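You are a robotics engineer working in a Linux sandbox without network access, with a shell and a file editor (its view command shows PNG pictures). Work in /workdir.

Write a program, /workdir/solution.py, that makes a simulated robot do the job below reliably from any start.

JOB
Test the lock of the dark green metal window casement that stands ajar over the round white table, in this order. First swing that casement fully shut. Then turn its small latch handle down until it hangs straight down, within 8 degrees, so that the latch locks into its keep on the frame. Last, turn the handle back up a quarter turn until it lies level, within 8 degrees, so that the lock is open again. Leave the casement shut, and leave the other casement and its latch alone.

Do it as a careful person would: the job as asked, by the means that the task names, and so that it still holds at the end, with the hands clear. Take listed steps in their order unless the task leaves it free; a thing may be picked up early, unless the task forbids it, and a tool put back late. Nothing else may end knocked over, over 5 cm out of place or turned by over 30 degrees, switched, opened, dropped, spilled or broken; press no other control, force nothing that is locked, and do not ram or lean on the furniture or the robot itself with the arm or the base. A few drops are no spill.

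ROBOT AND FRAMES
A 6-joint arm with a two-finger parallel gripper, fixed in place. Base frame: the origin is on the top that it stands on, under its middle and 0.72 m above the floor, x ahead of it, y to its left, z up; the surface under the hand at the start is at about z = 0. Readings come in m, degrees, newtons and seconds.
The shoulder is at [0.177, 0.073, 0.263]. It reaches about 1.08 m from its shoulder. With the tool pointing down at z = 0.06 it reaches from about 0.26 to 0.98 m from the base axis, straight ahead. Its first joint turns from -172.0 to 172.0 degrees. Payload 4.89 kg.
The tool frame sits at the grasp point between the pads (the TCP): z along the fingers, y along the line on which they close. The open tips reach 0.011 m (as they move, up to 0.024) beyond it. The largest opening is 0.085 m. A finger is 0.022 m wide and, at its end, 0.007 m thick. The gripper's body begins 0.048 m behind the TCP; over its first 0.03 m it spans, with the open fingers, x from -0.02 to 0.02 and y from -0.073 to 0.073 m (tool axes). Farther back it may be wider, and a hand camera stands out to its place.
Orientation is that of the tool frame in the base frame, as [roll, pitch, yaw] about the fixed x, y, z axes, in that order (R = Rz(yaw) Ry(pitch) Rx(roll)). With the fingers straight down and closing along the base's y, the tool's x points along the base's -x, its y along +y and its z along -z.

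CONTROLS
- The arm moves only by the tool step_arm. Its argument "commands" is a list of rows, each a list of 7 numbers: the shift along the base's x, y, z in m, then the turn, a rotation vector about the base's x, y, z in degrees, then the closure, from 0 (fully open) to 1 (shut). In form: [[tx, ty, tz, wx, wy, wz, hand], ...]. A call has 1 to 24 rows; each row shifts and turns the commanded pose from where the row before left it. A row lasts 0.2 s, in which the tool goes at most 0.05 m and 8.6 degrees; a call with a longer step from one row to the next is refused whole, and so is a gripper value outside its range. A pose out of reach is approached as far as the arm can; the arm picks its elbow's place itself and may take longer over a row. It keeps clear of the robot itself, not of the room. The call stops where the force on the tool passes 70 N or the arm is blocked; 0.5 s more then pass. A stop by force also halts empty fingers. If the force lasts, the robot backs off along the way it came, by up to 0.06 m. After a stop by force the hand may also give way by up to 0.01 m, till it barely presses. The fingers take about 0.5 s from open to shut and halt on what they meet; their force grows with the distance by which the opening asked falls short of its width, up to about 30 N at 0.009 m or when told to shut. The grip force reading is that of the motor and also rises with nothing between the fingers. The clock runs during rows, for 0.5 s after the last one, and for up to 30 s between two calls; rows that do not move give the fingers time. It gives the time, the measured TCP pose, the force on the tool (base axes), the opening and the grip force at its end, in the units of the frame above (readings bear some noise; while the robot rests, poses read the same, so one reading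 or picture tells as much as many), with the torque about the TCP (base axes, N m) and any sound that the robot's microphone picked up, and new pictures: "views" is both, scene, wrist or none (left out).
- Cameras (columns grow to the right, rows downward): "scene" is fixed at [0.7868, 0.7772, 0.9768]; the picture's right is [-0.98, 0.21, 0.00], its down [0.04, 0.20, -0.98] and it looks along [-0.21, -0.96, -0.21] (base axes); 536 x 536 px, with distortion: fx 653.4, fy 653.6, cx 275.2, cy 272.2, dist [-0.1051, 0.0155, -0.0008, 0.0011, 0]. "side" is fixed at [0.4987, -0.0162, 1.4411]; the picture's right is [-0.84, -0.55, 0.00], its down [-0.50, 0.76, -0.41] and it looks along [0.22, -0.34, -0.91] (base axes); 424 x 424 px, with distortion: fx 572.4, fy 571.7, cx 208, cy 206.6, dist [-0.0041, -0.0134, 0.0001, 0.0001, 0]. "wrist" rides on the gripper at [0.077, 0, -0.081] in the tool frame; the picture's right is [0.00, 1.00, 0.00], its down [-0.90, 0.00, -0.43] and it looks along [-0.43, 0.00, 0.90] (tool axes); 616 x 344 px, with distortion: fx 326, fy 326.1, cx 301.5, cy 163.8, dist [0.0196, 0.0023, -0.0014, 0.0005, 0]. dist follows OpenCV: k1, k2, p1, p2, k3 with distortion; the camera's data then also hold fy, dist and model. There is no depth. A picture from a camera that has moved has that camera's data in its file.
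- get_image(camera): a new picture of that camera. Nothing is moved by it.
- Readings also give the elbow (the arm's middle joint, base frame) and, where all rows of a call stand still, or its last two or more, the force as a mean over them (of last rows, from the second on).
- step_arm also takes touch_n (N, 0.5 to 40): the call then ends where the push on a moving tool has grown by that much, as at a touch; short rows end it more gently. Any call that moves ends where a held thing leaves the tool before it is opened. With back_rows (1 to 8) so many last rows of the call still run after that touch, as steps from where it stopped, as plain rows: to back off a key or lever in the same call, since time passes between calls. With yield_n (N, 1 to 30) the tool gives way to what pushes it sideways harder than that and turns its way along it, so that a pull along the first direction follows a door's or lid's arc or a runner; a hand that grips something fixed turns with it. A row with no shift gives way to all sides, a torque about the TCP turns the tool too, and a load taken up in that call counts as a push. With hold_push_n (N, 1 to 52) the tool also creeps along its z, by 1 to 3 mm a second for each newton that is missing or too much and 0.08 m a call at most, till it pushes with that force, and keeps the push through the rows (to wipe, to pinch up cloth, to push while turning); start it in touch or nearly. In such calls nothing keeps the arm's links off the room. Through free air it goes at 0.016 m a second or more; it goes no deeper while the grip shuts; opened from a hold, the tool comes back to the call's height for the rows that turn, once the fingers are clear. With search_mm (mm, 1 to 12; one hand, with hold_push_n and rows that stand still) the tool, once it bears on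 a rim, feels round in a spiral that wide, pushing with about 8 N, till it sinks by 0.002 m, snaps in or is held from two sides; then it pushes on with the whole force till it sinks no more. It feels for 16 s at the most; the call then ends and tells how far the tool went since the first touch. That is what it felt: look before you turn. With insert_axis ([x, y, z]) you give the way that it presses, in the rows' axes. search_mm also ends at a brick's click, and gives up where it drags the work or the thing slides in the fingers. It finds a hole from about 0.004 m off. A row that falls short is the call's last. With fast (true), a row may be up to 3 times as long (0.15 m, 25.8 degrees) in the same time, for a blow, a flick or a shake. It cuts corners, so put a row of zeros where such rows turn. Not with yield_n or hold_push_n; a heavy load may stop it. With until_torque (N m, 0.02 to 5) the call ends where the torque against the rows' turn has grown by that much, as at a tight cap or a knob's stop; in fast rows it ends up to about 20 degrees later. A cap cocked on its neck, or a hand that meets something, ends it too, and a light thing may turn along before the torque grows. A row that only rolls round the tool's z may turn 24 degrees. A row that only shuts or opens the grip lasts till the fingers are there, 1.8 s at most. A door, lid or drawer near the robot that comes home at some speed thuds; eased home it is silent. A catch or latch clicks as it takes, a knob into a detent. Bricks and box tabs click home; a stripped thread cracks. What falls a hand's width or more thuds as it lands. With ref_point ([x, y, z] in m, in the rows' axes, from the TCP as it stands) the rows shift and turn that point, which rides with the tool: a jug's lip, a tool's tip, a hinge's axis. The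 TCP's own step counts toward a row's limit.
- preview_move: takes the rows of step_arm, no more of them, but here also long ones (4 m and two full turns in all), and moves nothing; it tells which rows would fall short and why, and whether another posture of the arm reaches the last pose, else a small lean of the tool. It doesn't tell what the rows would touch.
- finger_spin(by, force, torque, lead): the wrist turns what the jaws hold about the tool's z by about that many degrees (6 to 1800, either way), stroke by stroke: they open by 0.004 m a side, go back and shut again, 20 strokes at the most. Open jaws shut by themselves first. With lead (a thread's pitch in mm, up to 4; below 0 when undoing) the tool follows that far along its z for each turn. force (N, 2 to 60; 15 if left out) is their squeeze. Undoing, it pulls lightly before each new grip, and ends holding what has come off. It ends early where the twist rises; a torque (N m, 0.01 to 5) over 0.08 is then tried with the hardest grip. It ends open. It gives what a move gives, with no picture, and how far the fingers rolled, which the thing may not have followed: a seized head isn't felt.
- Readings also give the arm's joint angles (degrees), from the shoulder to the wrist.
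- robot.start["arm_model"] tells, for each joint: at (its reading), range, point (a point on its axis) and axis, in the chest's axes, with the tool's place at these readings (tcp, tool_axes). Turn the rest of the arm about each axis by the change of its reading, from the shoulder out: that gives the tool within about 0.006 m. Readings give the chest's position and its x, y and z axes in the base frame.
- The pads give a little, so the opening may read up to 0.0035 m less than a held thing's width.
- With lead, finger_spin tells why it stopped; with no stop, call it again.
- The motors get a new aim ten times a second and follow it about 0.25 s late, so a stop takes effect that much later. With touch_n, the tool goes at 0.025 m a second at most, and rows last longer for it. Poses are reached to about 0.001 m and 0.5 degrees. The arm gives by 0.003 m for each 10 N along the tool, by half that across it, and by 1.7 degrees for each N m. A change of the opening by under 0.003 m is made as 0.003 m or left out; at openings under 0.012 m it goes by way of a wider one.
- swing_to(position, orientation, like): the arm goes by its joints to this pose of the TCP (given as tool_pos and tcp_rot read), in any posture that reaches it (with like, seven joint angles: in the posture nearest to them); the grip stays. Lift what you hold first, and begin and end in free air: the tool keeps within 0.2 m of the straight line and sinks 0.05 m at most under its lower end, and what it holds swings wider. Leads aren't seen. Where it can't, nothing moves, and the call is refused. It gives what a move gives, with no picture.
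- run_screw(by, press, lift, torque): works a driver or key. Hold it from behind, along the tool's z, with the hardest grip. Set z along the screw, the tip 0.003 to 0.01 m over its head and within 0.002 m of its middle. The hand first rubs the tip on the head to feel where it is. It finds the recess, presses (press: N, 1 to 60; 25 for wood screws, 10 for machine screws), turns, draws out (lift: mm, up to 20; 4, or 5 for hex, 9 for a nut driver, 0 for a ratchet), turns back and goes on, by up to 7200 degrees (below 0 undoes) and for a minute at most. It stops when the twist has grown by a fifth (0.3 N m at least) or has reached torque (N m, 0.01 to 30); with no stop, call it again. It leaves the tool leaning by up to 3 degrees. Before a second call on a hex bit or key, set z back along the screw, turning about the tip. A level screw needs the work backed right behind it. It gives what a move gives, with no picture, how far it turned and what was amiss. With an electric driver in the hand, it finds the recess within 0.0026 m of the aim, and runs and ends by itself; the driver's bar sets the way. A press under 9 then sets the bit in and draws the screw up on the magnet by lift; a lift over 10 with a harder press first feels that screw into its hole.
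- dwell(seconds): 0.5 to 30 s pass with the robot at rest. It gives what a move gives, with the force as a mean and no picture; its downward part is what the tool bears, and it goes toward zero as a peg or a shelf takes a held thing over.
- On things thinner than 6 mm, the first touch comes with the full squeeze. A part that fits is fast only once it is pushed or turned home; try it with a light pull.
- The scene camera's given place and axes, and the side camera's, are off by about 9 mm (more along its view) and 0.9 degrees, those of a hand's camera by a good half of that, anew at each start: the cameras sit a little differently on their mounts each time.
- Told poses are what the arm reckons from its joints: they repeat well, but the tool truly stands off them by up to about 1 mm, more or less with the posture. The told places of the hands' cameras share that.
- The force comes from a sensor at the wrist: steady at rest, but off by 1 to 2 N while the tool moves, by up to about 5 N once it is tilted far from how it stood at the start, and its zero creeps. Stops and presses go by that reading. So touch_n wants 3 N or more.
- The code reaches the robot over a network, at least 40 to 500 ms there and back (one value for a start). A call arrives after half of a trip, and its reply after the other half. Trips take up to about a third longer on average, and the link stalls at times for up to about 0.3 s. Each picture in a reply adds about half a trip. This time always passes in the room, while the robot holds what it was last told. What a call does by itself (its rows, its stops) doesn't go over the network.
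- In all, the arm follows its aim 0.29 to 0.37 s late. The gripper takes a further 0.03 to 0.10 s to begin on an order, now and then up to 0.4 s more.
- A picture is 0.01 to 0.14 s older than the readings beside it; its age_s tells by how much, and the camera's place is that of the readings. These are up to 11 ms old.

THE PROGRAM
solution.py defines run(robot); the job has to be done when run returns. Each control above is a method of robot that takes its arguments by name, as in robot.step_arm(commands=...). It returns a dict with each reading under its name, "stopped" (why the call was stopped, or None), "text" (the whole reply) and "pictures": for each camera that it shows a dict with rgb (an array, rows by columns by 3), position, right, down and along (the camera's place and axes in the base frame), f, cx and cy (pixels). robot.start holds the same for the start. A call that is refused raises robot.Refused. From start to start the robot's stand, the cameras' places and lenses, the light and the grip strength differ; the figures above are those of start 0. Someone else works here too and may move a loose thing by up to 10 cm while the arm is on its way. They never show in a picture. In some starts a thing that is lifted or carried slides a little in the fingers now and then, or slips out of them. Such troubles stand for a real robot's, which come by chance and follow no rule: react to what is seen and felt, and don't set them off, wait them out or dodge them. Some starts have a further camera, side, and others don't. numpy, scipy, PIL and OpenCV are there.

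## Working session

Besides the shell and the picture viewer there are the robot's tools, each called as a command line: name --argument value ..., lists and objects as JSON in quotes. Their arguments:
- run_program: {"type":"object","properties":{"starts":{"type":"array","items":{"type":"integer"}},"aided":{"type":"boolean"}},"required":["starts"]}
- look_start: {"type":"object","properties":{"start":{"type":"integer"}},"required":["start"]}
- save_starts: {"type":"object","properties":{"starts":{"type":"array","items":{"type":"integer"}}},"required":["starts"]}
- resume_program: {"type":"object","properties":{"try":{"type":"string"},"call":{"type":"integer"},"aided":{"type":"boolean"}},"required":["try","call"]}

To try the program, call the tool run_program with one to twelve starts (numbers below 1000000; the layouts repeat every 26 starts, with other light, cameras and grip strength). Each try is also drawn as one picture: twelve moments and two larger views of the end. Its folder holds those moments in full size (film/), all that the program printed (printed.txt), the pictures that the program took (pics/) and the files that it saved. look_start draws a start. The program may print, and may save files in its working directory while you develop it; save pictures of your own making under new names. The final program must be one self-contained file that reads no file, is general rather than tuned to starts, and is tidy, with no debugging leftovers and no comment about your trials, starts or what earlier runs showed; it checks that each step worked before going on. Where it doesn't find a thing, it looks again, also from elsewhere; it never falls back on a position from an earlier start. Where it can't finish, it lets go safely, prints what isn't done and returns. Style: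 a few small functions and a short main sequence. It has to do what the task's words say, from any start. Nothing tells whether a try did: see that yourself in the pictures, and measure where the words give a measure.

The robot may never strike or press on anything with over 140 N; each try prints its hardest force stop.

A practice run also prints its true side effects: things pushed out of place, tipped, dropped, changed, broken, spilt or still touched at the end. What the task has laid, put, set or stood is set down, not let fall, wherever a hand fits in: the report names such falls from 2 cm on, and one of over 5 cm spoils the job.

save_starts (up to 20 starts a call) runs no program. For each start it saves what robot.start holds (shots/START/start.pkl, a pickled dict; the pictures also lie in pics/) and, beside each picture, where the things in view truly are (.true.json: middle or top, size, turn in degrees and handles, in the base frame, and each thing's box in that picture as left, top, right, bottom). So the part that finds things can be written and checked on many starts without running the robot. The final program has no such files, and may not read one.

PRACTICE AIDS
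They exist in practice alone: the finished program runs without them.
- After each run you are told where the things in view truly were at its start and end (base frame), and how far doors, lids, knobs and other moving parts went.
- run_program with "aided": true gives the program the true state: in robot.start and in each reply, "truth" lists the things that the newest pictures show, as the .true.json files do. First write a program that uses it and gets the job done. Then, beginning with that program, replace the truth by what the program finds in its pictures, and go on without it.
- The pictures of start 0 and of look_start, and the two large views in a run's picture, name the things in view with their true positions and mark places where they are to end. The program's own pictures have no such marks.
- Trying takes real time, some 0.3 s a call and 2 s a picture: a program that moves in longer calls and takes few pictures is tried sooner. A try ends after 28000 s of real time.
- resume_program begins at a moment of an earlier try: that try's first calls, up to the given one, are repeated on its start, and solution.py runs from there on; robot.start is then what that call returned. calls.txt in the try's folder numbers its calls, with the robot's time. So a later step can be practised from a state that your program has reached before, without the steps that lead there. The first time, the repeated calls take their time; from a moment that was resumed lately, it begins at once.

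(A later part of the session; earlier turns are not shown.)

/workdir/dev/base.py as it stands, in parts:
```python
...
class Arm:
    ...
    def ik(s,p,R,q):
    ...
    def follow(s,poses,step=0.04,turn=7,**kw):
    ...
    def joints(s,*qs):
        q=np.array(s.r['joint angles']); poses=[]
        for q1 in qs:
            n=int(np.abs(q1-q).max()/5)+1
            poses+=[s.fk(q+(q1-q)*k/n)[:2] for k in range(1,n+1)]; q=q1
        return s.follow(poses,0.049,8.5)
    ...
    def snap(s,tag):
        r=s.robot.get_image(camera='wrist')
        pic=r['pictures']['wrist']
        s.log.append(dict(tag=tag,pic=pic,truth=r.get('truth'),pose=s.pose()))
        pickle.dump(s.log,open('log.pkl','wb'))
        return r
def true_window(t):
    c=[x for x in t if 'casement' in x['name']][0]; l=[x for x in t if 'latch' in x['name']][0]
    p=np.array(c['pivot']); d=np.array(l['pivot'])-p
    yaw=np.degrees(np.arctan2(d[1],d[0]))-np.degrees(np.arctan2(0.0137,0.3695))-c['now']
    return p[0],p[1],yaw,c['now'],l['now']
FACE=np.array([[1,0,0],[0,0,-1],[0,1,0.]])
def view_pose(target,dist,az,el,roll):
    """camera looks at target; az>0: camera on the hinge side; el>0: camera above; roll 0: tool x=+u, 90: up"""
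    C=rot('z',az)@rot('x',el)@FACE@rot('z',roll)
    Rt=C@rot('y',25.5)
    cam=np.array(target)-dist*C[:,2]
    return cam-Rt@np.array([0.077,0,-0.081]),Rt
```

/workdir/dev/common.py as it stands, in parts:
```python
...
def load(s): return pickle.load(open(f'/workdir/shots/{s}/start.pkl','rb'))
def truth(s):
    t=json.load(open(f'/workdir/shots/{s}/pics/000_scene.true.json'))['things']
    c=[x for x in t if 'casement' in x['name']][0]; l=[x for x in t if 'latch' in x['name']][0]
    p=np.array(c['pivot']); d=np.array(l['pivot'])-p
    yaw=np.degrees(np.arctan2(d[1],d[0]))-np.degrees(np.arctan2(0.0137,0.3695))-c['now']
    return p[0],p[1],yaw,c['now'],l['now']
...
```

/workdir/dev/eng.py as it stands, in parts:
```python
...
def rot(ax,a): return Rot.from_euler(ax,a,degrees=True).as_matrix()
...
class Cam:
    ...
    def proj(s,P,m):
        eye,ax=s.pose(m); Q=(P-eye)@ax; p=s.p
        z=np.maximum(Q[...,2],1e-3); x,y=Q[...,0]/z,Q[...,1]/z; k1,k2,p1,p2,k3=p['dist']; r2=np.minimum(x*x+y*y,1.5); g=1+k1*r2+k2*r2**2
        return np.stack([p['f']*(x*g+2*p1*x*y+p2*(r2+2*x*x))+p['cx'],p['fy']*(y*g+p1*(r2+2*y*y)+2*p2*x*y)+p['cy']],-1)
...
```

View /workdir/pics/z.png

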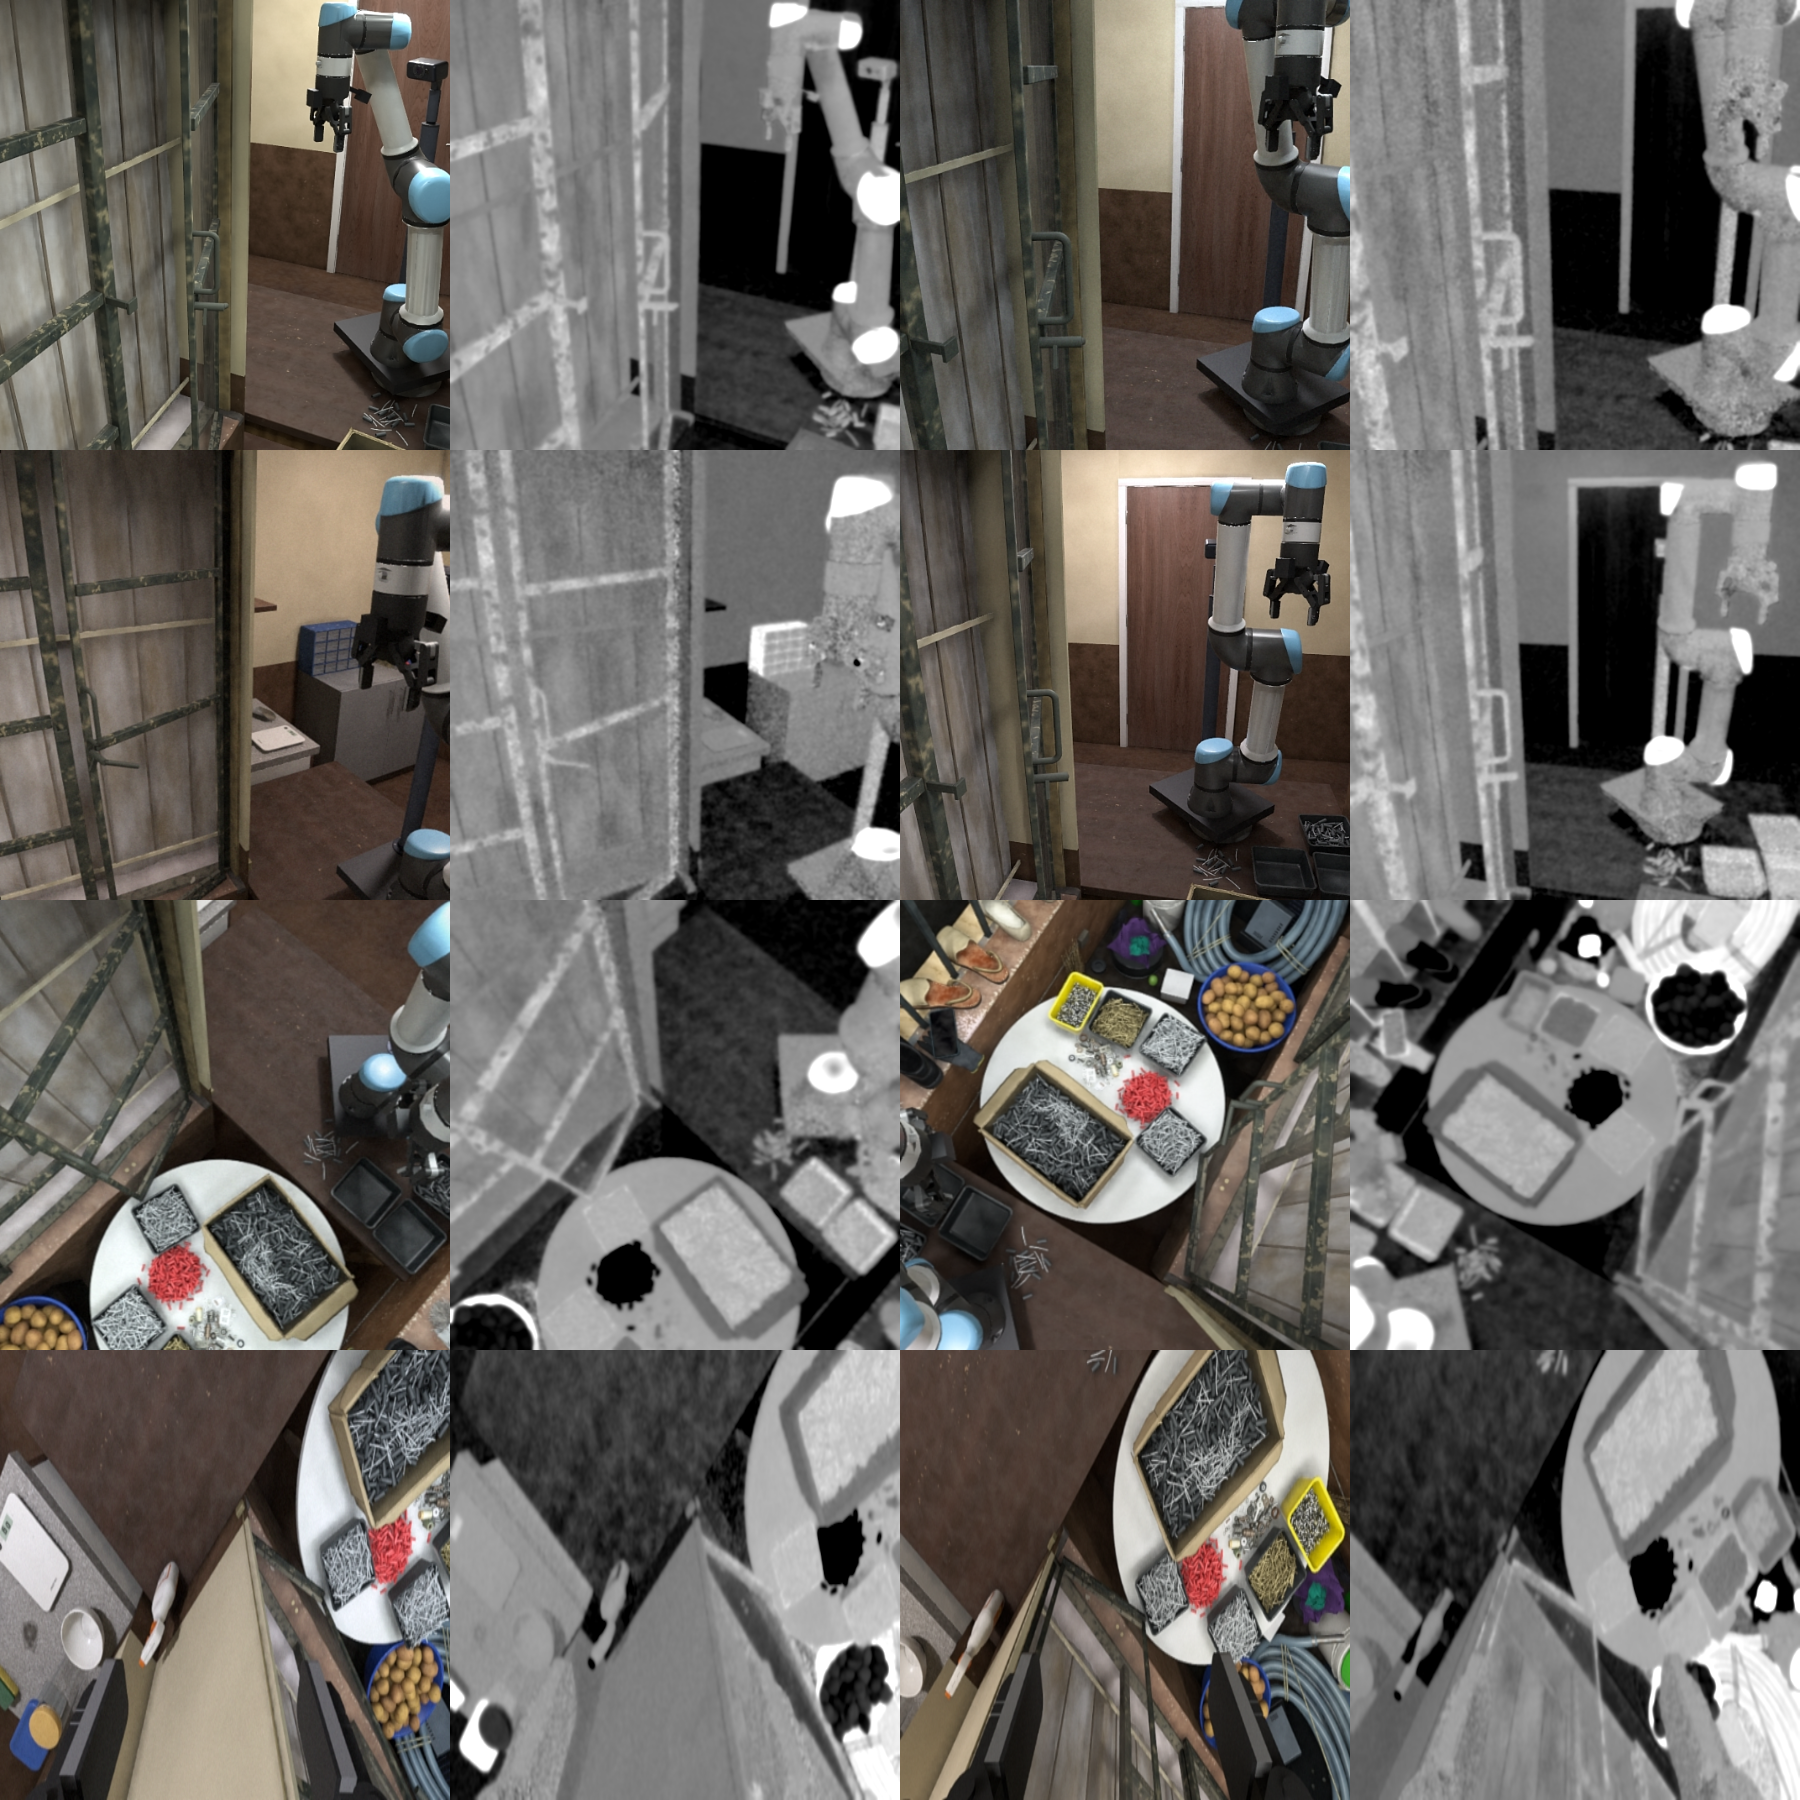

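save_starts --starts '[26,27,28,29,30,31,32,33,34,35,36,37,38,39,40,41,42,43,44,45]'

```text
shots/26: start.pkl, pics/000_scene.true.json, pics/000_wrist.true.json, pics/000_side.true.json
shots/27: start.pkl, pics/000_scene.true.json, pics/000_wrist.true.json, pics/000_side.true.json
shots/28: start.pkl, pics/000_scene.true.json, pics/000_wrist.true.json, pics/000_side.true.json
shots/29: start.pkl, pics/000_scene.true.json, pics/000_wrist.true.json, pics/000_side.true.json
shots/30: start.pkl, pics/000_scene.true.json, pics/000_wrist.true.json, pics/000_side.true.json
shots/31: start.pkl, pics/000_scene.true.json, pics/000_wrist.true.json, pics/000_side.true.json
shots/32: start.pkl, pics/000_scene.true.json, pics/000_wrist.true.json, pics/000_side.true.json
shots/33: start.pkl, pics/000_scene.true.json, pics/000_wrist.true.json, pics/000_side.true.json
shots/34: start.pkl, pics/000_scene.true.json, pics/000_wrist.true.json, pics/000_side.true.json
shots/35: start.pkl, pics/000_scene.true.json, pics/000_wrist.true.json, pics/000_side.true.json
shots/36: start.pkl, pics/000_scene.true.json, pics/000_wrist.true.json, pics/000_side.true.json
shots/37: start.pkl, pics/000_scene.true.json, pics/000_wrist.true.json, pics/000_side.true.json
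shots/38: start.pkl, pics/000_scene.true.json, pics/000_wrist.true.json, pics/000_side.true.json
shots/39: start.pkl, pics/000_scene.true.json, pics/000_wrist.true.json, pics/000_side.true.json
shots/40: start.pkl, pics/000_scene.true.json, pics/000_wrist.true.json, pics/000_side.true.json
shots/41: start.pkl, pics/000_scene.true.json, pics/000_wrist.true.json, pics/000_side.true.json
shots/42: start.pkl, pics/000_scene.true.json, pics/000_wrist.true.json, pics/000_side.true.json
shots/43: start.pkl, pics/000_scene.true.json, pics/000_wrist.true.json, pics/000_side.true.json
shots/44: start.pkl, pics/000_scene.true.json, pics/000_wrist.true.json, pics/000_side.true.json
shots/45: start.pkl, pics/000_scene.true.json, pics/000_wrist.true.json, pics/000_side.true.json
```

save_starts --starts '[46,47,48,49,50,51,1004,2011,3019,4023,50007,61234,72345,83456,94567,105678,216789,327890,438901,549012]'

```text
shots/46: start.pkl, pics/000_scene.true.json, pics/000_wrist.true.json, pics/000_side.true.json
shots/47: start.pkl, pics/000_scene.true.json, pics/000_wrist.true.json, pics/000_side.true.json
shots/48: start.pkl, pics/000_scene.true.json, pics/000_wrist.true.json, pics/000_side.true.json
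shots/49: start.pkl, pics/000_scene.true.json, pics/000_wrist.true.json, pics/000_side.true.json
shots/50: start.pkl, pics/000_scene.true.json, pics/000_wrist.true.json, pics/000_side.true.json
shots/51: start.pkl, pics/000_scene.true.json, pics/000_wrist.true.json, pics/000_side.true.json
shots/1004: start.pkl, pics/000_scene.true.json, pics/000_wrist.true.json, pics/000_side.true.json
shots/2011: start.pkl, pics/000_scene.true.json, pics/000_wrist.true.json, pics/000_side.true.json
shots/3019: start.pkl, pics/000_scene.true.json, pics/000_wrist.true.json, pics/000_side.true.json
shots/4023: start.pkl, pics/000_scene.true.json, pics/000_wrist.true.json, pics/000_side.true.json
shots/50007: start.pkl, pics/000_scene.true.json, pics/000_wrist.true.json, pics/000_side.true.json
shots/61234: start.pkl, pics/000_scene.true.json, pics/000_wrist.true.json, pics/000_side.true.json
shots/72345: start.pkl, pics/000_scene.true.json, pics/000_wrist.true.json, pics/000_side.true.json
shots/83456: start.pkl, pics/000_scene.true.json, pics/000_wrist.true.json, pics/000_side.true.json
shots/94567: start.pkl, pics/000_scene.true.json, pics/000_wrist.true.json, pics/000_side.true.json
shots/105678: start.pkl, pics/000_scene.true.json, pics/000_wrist.true.json, pics/000_side.true.json
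shots/216789: start.pkl, pics/000_scene.true.json, pics/000_wrist.true.json, pics/000_side.true.json
shots/327890: start.pkl, pics/000_scene.true.json, pics/000_wrist.true.json, pics/000_side.true.json
shots/438901: start.pkl, pics/000_scene.true.json, pics/000_wrist.true.json, pics/000_side.true.json
shots/549012: start.pkl, pics/000_scene.true.json, pics/000_wrist.true.json, pics/000_side.true.json
```

```bash
cd /workdir/dev; cat > coarse.py <<'EOF'
from eng import *
TURNS=12
def bar_maps(cam):
    logs=np.log(cv2.GaussianBlur(cam.rgb.astype(np.float32),(0,0),0.8)+8)[::2,::2]
    cues=np.dstack([-logs[...,2]/0.25,(logs[...,1]-logs[...,0])/0.05])
    h,w=cues.shape[:2]; y,x=np.mgrid[-9:10,-9:10]; maps=[]
    for t in np.arange(TURNS)*np.pi/TURNS:
        c,s=np.cos(t),np.sin(t); best=np.zeros((h,w),np.float32)
        for half in (1,2,4,6):
            k=np.exp(-0.5*((x*c+y*s)/4.5)**2-0.5*((y*c-x*s)/(0.5*half))**2)
            mid=cv2.filter2D(cues,-1,k/k.sum())
            sides=[cv2.warpAffine(mid,np.float32([[1,0,-s*d],[0,1,c*d]]),(w,h),borderMode=cv2.BORDER_REPLICATE) for d in (-2.2*half,2.2*half)]
            best=np.maximum(best,(mid-np.maximum(*sides)).min(2))
        m=cv2.GaussianBlur(cv2.dilate(np.minimum(best,1),np.ones((7,7),np.uint8)),(0,0),2)
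        maps.append(m-BASE)
    return np.array(maps)
BASE=0.2
def evidence(cam,maps,P,dirs):
    m=np.zeros(6); uv=cam.proj(P,m); h,w=cam.im.shape
    ray=P-cam.eye; dist=np.linalg.norm(ray,axis=-1)
    seen=(uv>0).all(-1)&(uv<[w-1,h-1]).all(-1)&(ray@cam.ax[:,2]>0.5*dist)&(dist>0.15)
    if cam.mask: seen&=~cam.mask(uv)
    out=np.zeros((len(dirs),*seen.shape),np.float32); uv=uv[seen]; col,row=(uv/2).astype(int).T
    for o,d in zip(out,dirs):
        t=cam.proj(P[seen]+1e-3*d,m)-uv
        k=np.round(np.arctan2(t[:,1],t[:,0])*TURNS/np.pi).astype(int)%TURNS
        o[seen]=maps[k,row,col]*np.linalg.norm(np.cross(ray[seen],d),axis=1)/dist[seen]
    return out
def search_window(cams,top=1):
    cell=0.0125; pad=72; xs=np.arange(-152,153)*cell
    X,Y=np.meshgrid(xs,xs,indexing='ij'); at=lambda z:np.dstack([X,Y,np.full_like(X,z)])
    dirs=[rot('z',a)[:,0] for a in range(0,180,10)]
    up=0; lev={z:0 for z in (0.306,0.621,0.931)}
    for cam in cams:
        maps=bar_maps(cam)
        up=up+sum(evidence(cam,maps,at(z),[np.array([0,0,1.])])[0] for z in np.arange(0.1,1.2,0.1))
        for z in lev: lev[z]=lev[z]+evidence(cam,maps,at(z),dirs)
    n=len(xs)-2*pad; yaws=np.arange(0,360,2)
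    def shifted(M,yaw,u,v):
        i,j=pad+np.round(rot('z',yaw)[:2,:2]@[u,v]/cell).astype(int); return M[i:i+n,j:j+n]
    F=[];C=[]
    for yaw in yaws:
        k=int(round(yaw/10))%18
        F.append(shifted(up,yaw,0.398,-0.048)+0.5*shifted(up,yaw,0.0,-0.03)+sum(shifted(lev[z][k],yaw,u,-0.048) for z in lev for u in np.arange(0.45,0.78,0.06)))
        C.append(shifted(up,yaw,0.37,-0.018)+sum(shifted(lev[z][k],yaw,u,-0.015) for z in (0.621,0.931) for u in np.arange(0.04,0.35,0.05)))
    F=np.array(F);C=np.array(C); best=np.full_like(F,-1e9); ang=np.zeros_like(F)
    for k in range(0,26):
        c=np.roll(C,-k,0); ang[c>best]=2*k; best=np.maximum(best,c)
    S=F+best
    x,y=X[pad:-pad,pad:-pad],Y[pad:-pad,pad:-pad]; c,s=np.cos(np.radians(yaws))[:,None,None],np.sin(np.radians(yaws))[:,None,None]
    S[(x*s-y*c<0.15)|(np.hypot(x+.37*c,y+.37*s)>1.15)]=-1e9
    out=[]
    for _ in range(top):
        k,i,j=np.unravel_index(S.argmax(),S.shape); out.append((x[i,j],y[i,j],yaws[k],ang[k,i,j],S[k,i,j]))
        S[(np.hypot(x+.37*c-x[i,j]-.37*c[k],y+.37*s-y[i,j]-.37*s[k])<0.10)&(abs((yaws-yaws[k]+180)%360-180)<20)[:,None,None]]=-1e9
    return out
def fingers(uv): return (uv[...,1]>215)&(abs(uv[...,0]-301)>105)
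if __name__=='__main__':
    from common import load,truth
    import sys,time,os
    names=sys.argv[1].split(',')
    for s in sorted(map(int,os.listdir('../shots')))[eval(sys.argv[2])]:
        d=load(s); t=truth(s); t0=time.time()
        r=search_window([Cam(p,fingers if k=='wrist' else None) for k,p in d['pictures'].items() if k in names],2)
        e=np.array(r[0][:4])-t[:4]; e[2]=(e[2]+180)%360-180
        print(s,len(d['pictures']),np.round(e,3),round(float(r[0][4]),1),round(float(r[1][4]),1),np.round(r[1][:4],2),'BAD' if np.hypot(*e[:2])>.05 or abs(e[2])>8 else '',round(time.time()-t0,1))
EOF
(python3 coarse.py scene,wrist "slice(0,26)" > a.txt &  python3 coarse.py scene,wrist,side "slice(0,26)" > b.txt; wait); cat a.txt b.txt
```

```text
0 3 [-0.011 -0.056  0.007 -9.8  ] 31.3 27.3 [  0.45  -0.32 340.     8.  ] BAD 2.0
1 3 [-0.014  0.027 -3.183  0.2  ] 23.0 21.8 [ 0.95 -0.39 90.   14.  ]  2.1
2 3 [  0.001  -0.926  46.96  -19.8  ] 17.8 16.6 [  0.99  -0.5  106.    48.  ] BAD 2.0
3 3 [ -0.462  -0.544  54.007 -19.8  ] 22.8 22.1 [  0.41  -0.39 356.    24.  ] BAD 1.9
4 3 [  0.211  -0.411  40.96  -19.8  ] 28.3 25.1 [ 0.78 -0.95 86.    0.  ] BAD 1.9
5 3 [ -0.062  -0.914  36.96  -19.8  ] 16.6 16.5 [ 0.64 -0.65 82.    0.  ] BAD 1.9
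6 3 [ -0.161  -0.456  50.007 -19.8  ] 19.2 17.5 [ 0.18 -0.94 50.    0.  ] BAD 2.2
7 3 [ -0.126  -0.986  34.817 -19.8  ] 13.4 12.8 [ 0.54 -0.82 82.    0.  ] BAD 2.1
8 3 [ 0.176 -0.514 49.02   6.2  ] 20.9 20.7 [ 0.86 -0.76 96.    0.  ] BAD 1.9
9 3 [ -0.224  -0.494  40.007 -19.8  ] 26.4 25.0 [ 0.11 -0.95 40.    0.  ] BAD 2.0
10 3 [ -0.339  -0.986  28.817 -19.8  ] 13.5 12.7 [ 0.5 -0.7 78.  10. ] BAD 2.0
11 3 [  0.264  -0.938  52.96  -19.8  ] 22.2 22.1 [ 0.9  -0.85 98.    0.  ] BAD 2.0
12 3 [ -0.336  -0.606  64.007 -19.8  ] 19.1 18.8 [ 0.41 -0.36 16.    0.  ] BAD 2.0
13 3 [  0.311  -0.961  54.96  -19.8  ] 22.8 22.1 [  0.91  -0.85 100.     0.  ] BAD 1.9
14 3 [-0.024  0.037  0.96  -7.8  ] 28.5 25.7 [ 0.59  0.08 26.   10.  ]  1.8
15 3 [  0.076  -0.594  61.863 -19.8  ] 23.7 21.5 [ 0.29 -0.91 56.   32.  ] BAD 2.0
16 3 [ -0.276  -0.948  28.817 -19.8  ] 12.0 10.5 [ 0.52 -0.41 38.   36.  ] BAD 2.0
17 3 [  0.251  -0.951  52.96  -19.8  ] 20.5 19.6 [ 0.89 -0.88 98.    0.  ] BAD 2.0
18 3 [ 0.014 -0.006  1.863 -1.8  ] 28.4 23.1 [  0.46  -0.35 342.    26.  ]  2.0
19 3 [ -0.214  -0.611  26.96  -19.8  ] 13.3 13.0 [ 0.38 -0.78 74.    0.  ] BAD 2.0
20 3 [-0.011  0.024 -3.04   0.2  ] 21.3 21.2 [  0.96  -0.52 104.    42.  ]  2.0
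21 3 [  0.261  -0.398  44.817 -19.8  ] 9.9 9.7 [ 0.81 -0.99 86.    0.  ] BAD 2.0
22 3 [ 0.176 -0.364 28.96  -1.8  ] 22.2 21.8 [ 0.86 -0.85 64.   30.  ] BAD 2.0
23 3 [  0.036  -0.411  38.96  -19.8  ] 16.0 14.9 [ 0.62 -0.56 84.    0.  ] BAD 2.1
24 3 [ 0.026 -0.001  1.02  -1.8  ] 26.8 22.4 [ 0.66 -0.05 60.    0.  ]  1.8
25 3 [  0.126  -0.951  46.96  -19.8  ] 20.3 20.0 [ 0.79 -0.71 92.    0.  ] BAD 1.9
0 3 [ 0.001 -0.006  0.007  0.2  ] 47.5 37.2 [  0.44  -0.41 346.    36.  ]  2.3
1 3 [-0.001  0.001  0.817 -1.8  ] 39.4 34.4 [ 0.61 -0.01 18.   46.  ]  2.4
2 3 [-0.011  0.011 -1.04  -1.8  ] 34.0 26.6 [ 0.65 -0.05 20.   44.  ]  2.2
3 3 [-0.011  0.019  0.007 -1.8  ] 40.6 34.7 [ 0.41 -0.36 14.    2.  ]  2.2
4 3 [-0.014  0.027 -1.04  -1.8  ] 36.1 28.8 [ 0.82 -0.43 86.    0.  ]  2.5
5 3 [ 0.001 -0.001  0.96  -1.8  ] 27.0 26.8 [ 0.66 -0.04 62.    4.  ]  2.6
6 3 [ 0.001  0.007  0.007 -1.8  ] 24.3 22.2 [ 0.43 -0.39 18.    0.  ]  2.7
7 3 [-0.001  0.027 -1.183 -1.8  ] 23.0 16.6 [ 0.61  0.01 60.    2.  ]  2.2
8 3 [-0.011  0.011 -0.98  -1.8  ] 33.1 24.3 [ 0.64 -0.04 62.    0.  ]  2.5
9 3 [0.001 0.007 0.007 0.2  ] 29.6 26.3 [ 0.16 -0.91 40.    0.  ]  2.6
10 3 [ -0.164  -0.486  28.817 -19.8  ] 14.8 14.3 [ 0.41 -0.61 74.    0.  ] BAD 2.4
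11 3 [ -0.099  -0.638  38.96  -19.8  ] 22.5 22.3 [ 0.64 -0.06 46.   18.  ] BAD 2.3
12 3 [-0.011 -0.006  2.007  0.2  ] 34.0 29.4 [  0.43  -0.4  346.    36.  ]  2.5
13 3 [-0.014 -0.011  0.96  -1.8  ] 27.3 22.9 [  0.91  -0.85 100.     0.  ]  2.5
14 3 [ 0.001  0.011  0.96  -1.8  ] 40.9 37.5 [ 0.65 -0.04 64.    0.  ]  2.5
15 3 [ 0.001  0.007 -0.137 -1.8  ] 36.7 32.2 [ 0.64 -0.69 76.    0.  ]  2.5
16 3 [ 0.011 -0.024  4.817  0.2  ] 20.3 16.2 [ 0.62 -0.01 64.    4.  ]  2.4
17 3 [-0.011  0.011 -1.04  -1.8  ] 27.5 23.1 [ 0.84 -0.38 96.   24.  ]  2.3
18 3 [ 0.014  0.007 -0.137  0.2  ] 43.7 34.0 [  0.46  -0.38 340.    38.  ]  2.4
19 3 [-0.014  0.014 -1.04   0.2  ] 27.5 22.9 [ 0.62 -0.04 72.    0.  ]  2.6
20 3 [ 0.001  0.011  0.96  -1.8  ] 32.2 27.9 [ 0.65 -0.04 18.   46.  ]  2.5
21 3 [ 0.011 -0.011  2.817  0.2  ] 17.1 11.4 [ 0.56 -0.14 58.    6.  ]  2.3
22 3 [-0.024  0.011 -1.04  -1.8  ] 31.8 26.5 [ 0.81 -0.39 68.   50.  ]  2.4
23 3 [-0.001  0.014 -1.04   0.2  ] 24.0 19.9 [ 0.61  0.   60.    4.  ]  2.3
24 3 [ 0.014 -0.001  1.02  -1.8  ] 43.5 38.7 [ 0.65 -0.04 60.    2.  ]  2.2
25 3 [-0.011  0.011 -1.04  -1.8  ] 22.5 21.4 [ 0.79 -0.71 92.    0.  ]  2.3
```

```bash
cd /workdir/dev; cat > tab.py <<'EOF'
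from eng import *
from common import load,truth
from coarse import fingers
from scipy.optimize import minimize
views=[]
for s in range(26):
    d=load(s); x,y,yaw,_,_=truth(s)
    for k in ('wrist','side'):
        c=Cam(d['pictures'][k]); views.append((c,cv2.GaussianBlur(c.rgb.min(2).astype(np.float32),(0,0),2),rot('z',yaw),np.array([x,y,0])))
t=np.linspace(0,2*np.pi,90,endpoint=False); ring=np.c_[np.cos(t),np.sin(t),0*t]
def sc(p,dr):
    tot=0
    for c,im,R,o in views:
        v=[]
        for r in (p[3]-dr,p[3]+dr):
            uv=c.proj((p[:3]+r*ring)@R.T+o,np.zeros(6)); v.append(map_coordinates(im,[uv[:,1],uv[:,0]],order=1,cval=np.nan))
        tot+=np.nansum(v[0]-v[1])
    return -tot/len(views)
p=np.array([.3,.45,0,.33])
for dr in (0.06,0.03,0.01):
    r=minimize(sc,p,args=(dr,),method='Nelder-Mead',options=dict(initial_simplex=np.vstack([p,p+np.eye(4)*dr]),xatol=1e-3,fatol=1)); p=r.x; print(p,r.fun)
EOF
python3 tab.py; python3 - <<'EOF'
from common import *
import os
for s in sorted(map(int,os.listdir('../shots')))[26:]:
    d=load(s); print(s,s%26,np.round(truth(s),3),d['tool_pos'],d['pictures']['scene']['position'],list(d['pictures']))
EOF
```

```text
[0.3259 0.4723 0.0269 0.3968] -6419.64892578125
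[0.3592 0.4876 0.0174 0.3979] -7614.93408203125
[0.3666 0.4901 0.0015 0.4027] -5235.591796875
26 0 [ 0.424 -0.394 -0.007 19.8   60.   ] [0.3691, -0.1204, 0.8044] [1.1438 0.1308 1.0067] ['scene', 'wrist', 'side']
27 1 [ 0.614 -0.014 45.04  19.8   60.   ] [0.3545, 0.1562, 0.8047] [0.9545 1.1878 1.0474] ['scene', 'wrist', 'side']
28 2 [ 0.649 -0.049 45.04  19.8   60.   ] [0.3544, -0.1572, 0.8049] [0.8481 0.8203 0.9693] ['scene', 'wrist', 'side']
29 3 [ 0.424 -0.394 -0.007 19.8   60.   ] [0.34, -0.1867, 0.8046] [1.3859 0.3138 1.1658] ['scene', 'wrist', 'side']
30 4 [ 0.614 -0.014 45.183 19.8   60.   ] [0.2339, 0.3097, 0.8044] [0.8161 0.9688 0.9516] ['scene', 'wrist', 'side']
31 5 [ 0.649 -0.049 45.04  19.8   60.   ] [0.3873, 0.0083, 0.805] [0.8075 0.8587 0.8738] ['scene', 'wrist', 'side']
32 6 [ 0.424 -0.394  0.137 19.8   60.   ] [0.304, -0.2414, 0.8045] [1.0111 0.2461 1.048 ] ['scene', 'wrist', 'side']
33 7 [ 0.614 -0.014 45.183 19.8   60.   ] [0.3702, -0.1177, 0.8039] [0.8557 1.2232 0.9248] ['scene', 'wrist', 'side']
34 8 [ 0.649 -0.049 45.04  19.8   60.   ] [0.3401, 0.1865, 0.804] [0.9757 0.7858 1.0382] ['scene', 'wrist', 'side']
35 9 [ 0.424 -0.394 -0.007 19.8   60.   ] [0.3503, -0.1662, 0.8048] [ 1.2285 -0.0359  0.9707] ['scene', 'wrist', 'side']
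36 10 [ 0.614 -0.014 45.183 19.8   60.   ] [0.3108, 0.2323, 0.8046] [0.5988 0.9601 0.9362] ['scene', 'wrist', 'side']
37 11 [ 0.649 -0.049 45.04  19.8   60.   ] [0.3621, -0.1398, 0.8048] [0.8096 1.1996 0.9913] ['scene', 'wrist', 'side']
38 12 [ 0.424 -0.394 -0.007 19.8   60.   ] [0.3881, 0.0101, 0.8039] [0.8306 0.4713 1.0026] ['scene', 'wrist', 'side']
39 13 [ 0.614 -0.014 45.183 19.8   60.   ] [0.372, 0.11, 0.8046] [0.6638 0.9056 0.8881] ['scene', 'wrist', 'side']
40 14 [ 0.649 -0.049 44.98  19.8   60.   ] [0.4748, 0.0566, 0.5324] [0.7213 0.8478 1.0175] ['scene', 'wrist', 'side']
41 15 [ 0.424 -0.394  0.137 19.8   60.   ] [0.2085, -0.3276, 0.8045] [0.7411 0.4485 0.9911] ['scene', 'wrist', 'side']
42 16 [ 0.614 -0.014 45.183 19.8   60.   ] [0.3488, 0.1704, 0.8043] [0.846  1.2031 1.1177] ['scene', 'wrist', 'side']
43 17 [ 0.649 -0.049 45.04  19.8   60.   ] [0.2831, 0.2658, 0.8042] [0.8183 0.9539 0.884 ] ['scene', 'wrist', 'side']
44 18 [ 0.424 -0.394  0.137 19.8   60.   ] [0.3787, 0.0845, 0.8047] [ 1.2943 -0.0057  0.9802] ['scene', 'wrist', 'side']
45 19 [ 0.614 -0.014 45.183 19.8   60.   ] [0.3135, 0.2287, 0.8047] [0.8292 0.9276 0.8774] ['scene', 'wrist', 'side']
46 20 [ 0.649 -0.049 45.04  19.8   60.   ] [0.3851, -0.048, 0.8042] [0.3052 0.781  1.0182] ['scene', 'wrist', 'side']
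47 21 [ 0.614 -0.014 45.04  19.8   60.   ] [0.3785, 0.084, 0.805] [1.0791 1.0939 1.1136] ['scene', 'wrist', 'side']
48 22 [ 0.649 -0.049 44.98  19.8   60.   ] [0.3093, 0.2335, 0.8047] [0.6218 1.2811 1.0672] ['scene', 'wrist', 'side']
49 23 [ 0.614 -0.014 45.183 19.8   60.   ] [0.3879, -0.0041, 0.8047] [0.7437 0.8904 0.9035] ['scene', 'wrist', 'side']
50 24 [ 0.649 -0.049 44.98  19.8   60.   ] [0.3056, 0.2392, 0.8046] [1.13   1.1148 1.1345] ['scene', 'wrist', 'side']
51 25 [ 0.649 -0.049 45.04  19.8   60.   ] [0.3736, 0.1056, 0.8046] [0.5036 0.8565 0.9818] ['scene', 'wrist', 'side']
1004 16 [ 0.614 -0.014 45.183 19.8   60.   ] [0.3638, -0.1367, 0.8043] [0.321  0.8846 0.8791] ['scene', 'wrist', 'side']
2011 9 [ 0.424 -0.394 -0.007 19.8   60.   ] [0.369, -0.1211, 0.8046] [1.4927 0.1924 1.1101] ['scene', 'wrist', 'side']
3019 3 [ 0.424 -0.394  0.137 19.8   60.   ] [0.3634, 0.1353, 0.8045] [0.8304 0.5796 0.9827] ['scene', 'wrist', 'side']
4023 19 [ 0.614 -0.014 45.183 19.8   60.   ] [0.3881, 0.0088, 0.8046] [0.0837 1.1019 1.05  ] ['scene', 'wrist', 'side']
50007 9 [ 0.424 -0.394 -0.007 19.8   60.   ] [0.3811, -0.0732, 0.8048] [1.1124 0.2268 0.9719] ['scene', 'wrist', 'side']
61234 4 [ 0.614 -0.014 45.183 19.8   60.   ] [0.3359, 0.1939, 0.8045] [0.6547 0.8991 1.0378] ['scene', 'wrist', 'side']
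72345 13 [ 0.614 -0.014 45.183 19.8   60.   ] [0.2243, 0.3168, 0.8043] [0.9444 0.9003 0.9716] ['scene', 'wrist', 'side']
83456 22 [ 0.649 -0.049 44.98  19.8   60.   ] [0.3446, 0.1785, 0.8047] [0.3731 0.8533 1.0014] ['scene', 'wrist', 'side']
94567 5 [ 0.649 -0.049 44.98  19.8   60.   ] [0.3668, 0.1271, 0.8045] [0.6673 0.8584 1.0319] ['scene', 'wrist', 'side']
105678 14 [ 0.649 -0.049 45.04  19.8   60.   ] [0.3872, -0.0259, 0.8042] [0.3177 0.8114 0.9278] ['scene', 'wrist', 'side']
216789 1 [ 0.614 -0.014 45.04  19.8   60.   ] [0.4784, 0.0816, 0.5322] [0.8654 0.8353 1.0188] ['scene', 'wrist', 'side']
327890 4 [ 0.614 -0.014 45.183 19.8   60.   ] [0.3349, 0.1954, 0.8047] [0.8782 1.2418 1.0033] ['scene', 'wrist', 'side']
438901 21 [ 0.614 -0.014 45.183 19.8   60.   ] [0.3753, 0.0991, 0.8044] [0.688  1.2423 0.9844] ['scene', 'wrist', 'side']
549012 22 [ 0.649 -0.049 45.04  19.8   60.   ] [0.3843, -0.0478, 0.805] [0.8483 1.1976 0.9605] ['scene', 'wrist', 'side']
```

```bash
cd /workdir/dev; cat >> tab.py <<'EOF'
for z in (-0.15,-0.1,-0.05,0,0.05):
    f=lambda q:sc(np.array([q[0],q[1],z,q[2]]),0.015)
    q=np.array([.367,.49,.40-z*0.4]); r=minimize(f,q,method='Nelder-Mead',options=dict(initial_simplex=np.vstack([q,q+np.eye(3)*.02]),xatol=1e-3,fatol=1)); print(z,r.x,r.fun)
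ims=[]
for i in (0,2,14,30,3,29):
    c,im,R,o=views[i]; a=np.ascontiguousarray(c.rgb[...,::-1])
    for uv in c.proj((p[:3]+p[3]*ring)@R.T+o,np.zeros(6)): cv2.circle(a,tuple(uv.astype(int)),2,(0,0,255),-1)
    ims.append(cv2.resize(a,(500,300)))
cv2.imwrite('../pics/z.png',np.vstack([np.hstack(ims[:3]),np.hstack(ims[3:])]))
EOF
python3 tab.py
```

```text
[0.3259 0.4723 0.0269 0.3968] -6419.64892578125
[0.3592 0.4876 0.0174 0.3979] -7614.93408203125
[0.3666 0.4901 0.0015 0.4027] -5235.591796875
-0.15 [0.3869 0.5142 0.452 ] -2954.871337890625
-0.1 [0.3899 0.5055 0.4343] -4075.2451171875
-0.05 [0.3801 0.4964 0.4193] -5673.89111328125
0 [0.3669 0.4904 0.4033] -6719.49951171875
0.05 [0.3526 0.4843 0.3859] -5849.5
```

View /workdir/pics/z.png

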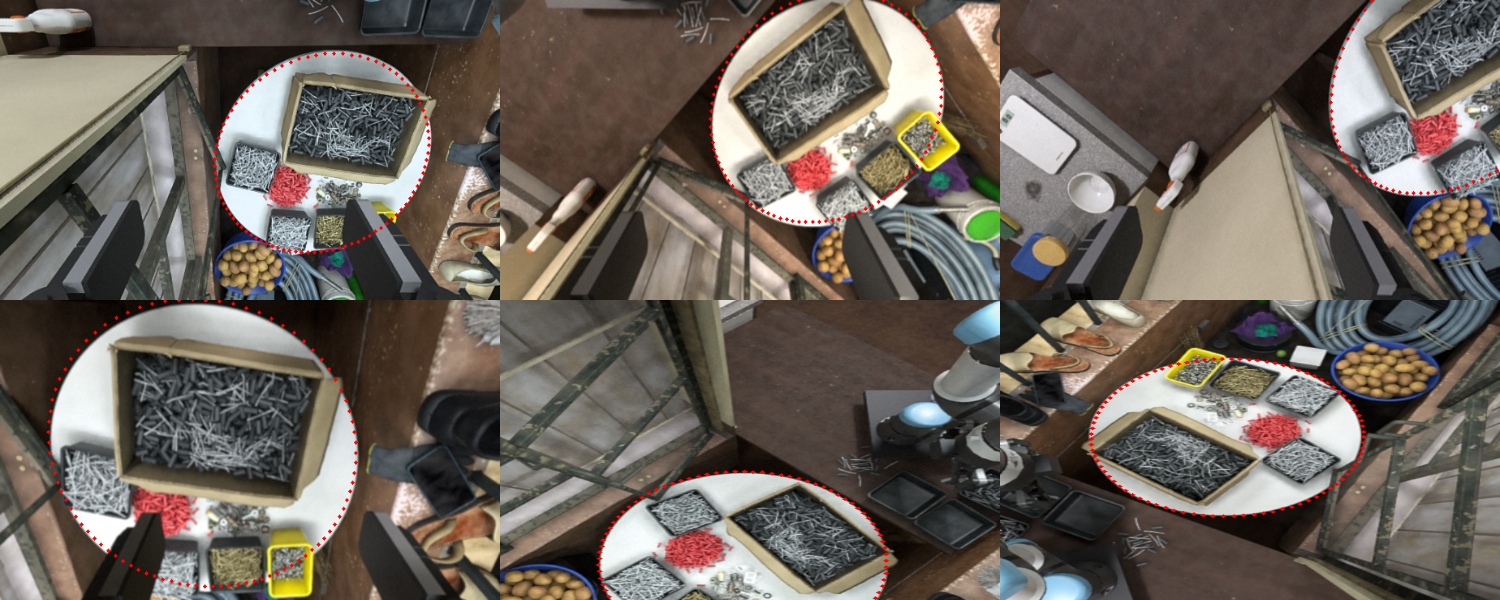

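```bash
cd /workdir; cat > dev/ex2.py <<'EOF'

def run(robot):
    a=Arm(robot); x,y,yaw,ang,lev=true_window(robot.start['truth']); R=rot('z',yaw); o=np.array([x,y,0])
    W=lambda p,Rt:(R@p+o,R@Rt)
    def goto(p,Rt):
        q,e=a.ik(*W(p,Rt),a.r['joint angles']); print('goto',p,q.round(0),round(e,4)); a.joints(q)
    def tr(tag):
        r=a.snap(tag); print(tag,[(k['name'],k['now']) for k in r['truth']],'F',R.T@a.r['wrist_force'],'T',R.T@a.r['wrist_torque'],a.r['gripper_force'],[l for l in a.r['text'].split('\n') if 'sound' in l or 'click' in l],[k for k in a.r if k not in robot.start])
    p,Rt=view_pose((0.3,0.05,0.65),0.5,30,0,0)
    q,e=a.ik(*W(p,Rt),[yaw,20,0,80,170,130,90]); print(q,e)
    q0=np.array(robot.start['joint angles']); q1=q0.copy(); q1[0]=q[0]+10; q1[6]=q[6]/2
    a.joints(q1,q); a.snap('far0')
    for v in [((0.33,0.05,0.62),0.45,15,15,-30),((0.33,0.05,0.62),0.4,25,10,60)]:
        goto(*view_pose(*v)); a.snap(str(v))
    def on(ang,p,Rt=FACE): return rot('z',ang)@np.array(p),rot('z',ang)@Rt
    T=FACE@rot('y',15)
    a.hand=1.
    goto(*on(ang,(0.3704,0.12,0.695),T))
    a.follow([W(*on(ang,(0.3704,0.07,0.695),T))],step=0.02)
    a.follow([W(*on(t,(0.3704,0.057,0.695),T)) for t in np.arange(ang,-2,-1)],step=0.01,touch_n=10); print(a.r['text']); tr('pushed')
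    a.follow([W(*on(0,(0.3704,0.14,0.695),T))],step=0.02); tr('after')
    a.hand=0.
    for v in [((0.35,0.03,0.61),0.2,-5,0,0),((0.35,0.03,0.61),0.2,0,0,-60),((0.35,0.03,0.61),0.22,15,15,60)]:
        goto(*view_pose(*v)); a.snap(str(v))
    def grip(lev,back=0.,dn=0.):
        L=rot('y',lev); G=L@FACE@rot('z',90)@rot('y',10)@rot('x',12)
        return np.array([0.3704,0.0355+dn,0.6108])+L@[0,0,-0.057]-G[:,2]*(0.005+back),G
    for l0,l1,stops in ((60,0,(40,20,10,3,0,-2)),(0,90,(10,30,60,80,87,90,92))):
        a.hand=0.5; goto(*grip(l0,0.07)); tr('pre')
        a.follow([W(*grip(l0))],step=0.01,touch_n=6); tr('in')
        a.grip(1.); tr('gripped'); print('gap',a.r['finger_gap'])
        l=l0
        for s in stops:
            st=a.follow([W(*grip(t,0,-0.0005)) for t in np.linspace(l,s,int(abs(l-s)/3)+2)[1:]],touch_n=15); tr(f'turn{s}'); l=s
            if st: break
        a.grip(0.5); tr('released')
        a.follow([W(*grip(l1,0.07))],step=0.02); tr('back'); a.hand=0.
        for v in [((0.36,0.03,0.58),0.22,20,15,60),((0.36,0.03,0.58),0.22,20,0,0),((0.36,0.03,0.58),0.22,-5,0,0)]:
            goto(*view_pose(*v)); tr(str(v))
    print(robot.preview_move(commands=[[0,0,0,0,0,-30,0]])['text'])
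EOF
cat dev/base.py dev/ex2.py > solution.py
```

```text
(no output)
```

run_program --starts '[2]' --aided true

```text
start 2: the program ran to its end; ended at 111 s after 79 calls; force stops 0; side effects: none; picture: runs/006_start2/film.png
truly, at the start (base frame, m): near window casement middle [0.747, 0.115, 0.629], turned to 19.8 degrees (shut 0.0, open 50.0); near window latch middle [0.78, 0.282, 0.599], turned to 60.0 degrees (shut 0.0, open 90.0)
truly, at the end (base frame, m): near window casement middle [0.797, 0.072, 0.629], turned to 0.0 degrees (shut 0.0, open 50.0); near window latch middle [0.882, 0.216, 0.608], turned to 90.0 degrees (shut 0.0, open 90.0)
truly, parts that move: near window casement turns from 0 (shut) to 50 (open) degrees: 19.8 at the start, -0 to 19.8 on the way, 0 at the end; near window latch turns from 0 (shut) to 90 (open) degrees: 60 at the start, -0 to 90 on the way, 90 at the end; far window latch turns from 0 (shut) to 90 (open) degrees: 0 at the start, 0 to 0 on the way, 0 at the end
r window casement', 0.0), ('near window latch', 90.0)] F [-2.8292 -1.1294  7.8   ] T [ 0.0701 -0.9334 -0.17  ] 39.6 [] ["joints allow a turn about the tool's z of"]
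  err [ 0.3731  0.0521 -2.4578] [-0.2978  0.1508 -0.1446] q [18.5, 34.7, 0.0, 61.6, 165.9, 142.2, 104.1] F [-4.4, -3.8, 0.1] [0.72, -0.61, -0.17] gap 0.0126 t 97.7
turn92 [('near window casement', 0.0), ('near window latch', 90.0)] F [-5.798   0.4284  0.1   ] T [ 0.0771 -0.9405 -0.17  ] 39.8 [] ["joints allow a turn about the tool's z of"]
released [('near window casement', 0.0), ('near window latch', 90.0)] F [-0.212   0.2123  1.2   ] T [ 0.1344  0.1201 -0.06  ] 0.1 [] ['mean force', "joints allow a turn about the tool's z of"]
  err [ 0.6928  0.916  -0.0934] [-1.217   1.5776  0.2496] q [23.4, 29.6, 0.0, 67.1, 163.5, 146.4, 107.6] F [-0.6, -1.1, 1.2] [0.05, 0.15, 0.12] gap 0.0433 t 101.3
back [('near window casement', 0.0), ('near window latch', 90.0)] F [-1.2023 -0.3527  1.2   ] T [0.1415 0.0706 0.12  ] 0.2 [] ["joints allow a turn about the tool's z of"]
goto [0.3035 0.1346 0.5805] [ 20.  31.   0.  86. 216. 122. 146.] 0.0
  err [-0.503   0.1244  0.5282] [ 0.0509  0.2894 -0.1593] q [19.9, 30.6, 0.0, 86.2, 215.0, 122.3, 146.4] F [0.2, -0.5, 2.0] [0.0, 0.29, -0.04] gap 0.0851 t 104.5
((0.36, 0.03, 0.58), 0.22, 20, 15, 60) [('near window casement', 0.0), ('near window latch', 90.0)] F [-0.2125 -0.4948  2.    ] T [ 0.2052  0.2049 -0.04  ] 0.1 [] ["joints allow a turn about the tool's z of"]
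goto [0.2886 0.125  0.58  ] [ 13.  21.   0.  96. 207. 102.  90.] 0.0
  err [ 0.7804 -0.439  -0.5   ] [ 0.0012 -0.1     0.2595] q [12.5, 21.5, 0.0, 95.7, 207.4, 101.7, 89.9] F [0.2, 0.2, 1.8] [-0.05, 0.25, -0.11] gap 0.0851 t 107.8
((0.36, 0.03, 0.58), 0.22, 20, 0, 0) [('near window casement', 0.0), ('near window latch', 90.0)] F [ 0.2828 -0.0002  1.8   ] T [ 0.1416  0.212  -0.11  ] 0.1 [] ["joints allow a turn about the tool's z of"]
goto [0.3354 0.1463 0.58  ] [ 26.  36.   0.  72. 199. 140.  90.] 0.0
  err [-0.8662 -0.2373  0.4002] [ 0.2316 -0.2153 -0.0407] q [25.8, 36.2, 0.0, 72.5, 198.9, 140.4, 90.1] F [-0.4, -0.8, 1.6] [0.03, 0.25, 0.05] gap 0.0851 t 110.4
((0.36, 0.03, 0.58), 0.22, -5, 0, 0) [('near window casement', 0.0), ('near window latch', 90.0)] F [-0.8487 -0.2822  1.6   ] T [0.1981 0.1554 0.05  ] 0.0 [] ["joints allow a turn about the tool's z of"]
would fall short: row 1 (row 1: the arm would meet the robot's body; short by 0.0 m and 20.0 degrees; another posture of the arm reaches the last pose)
```

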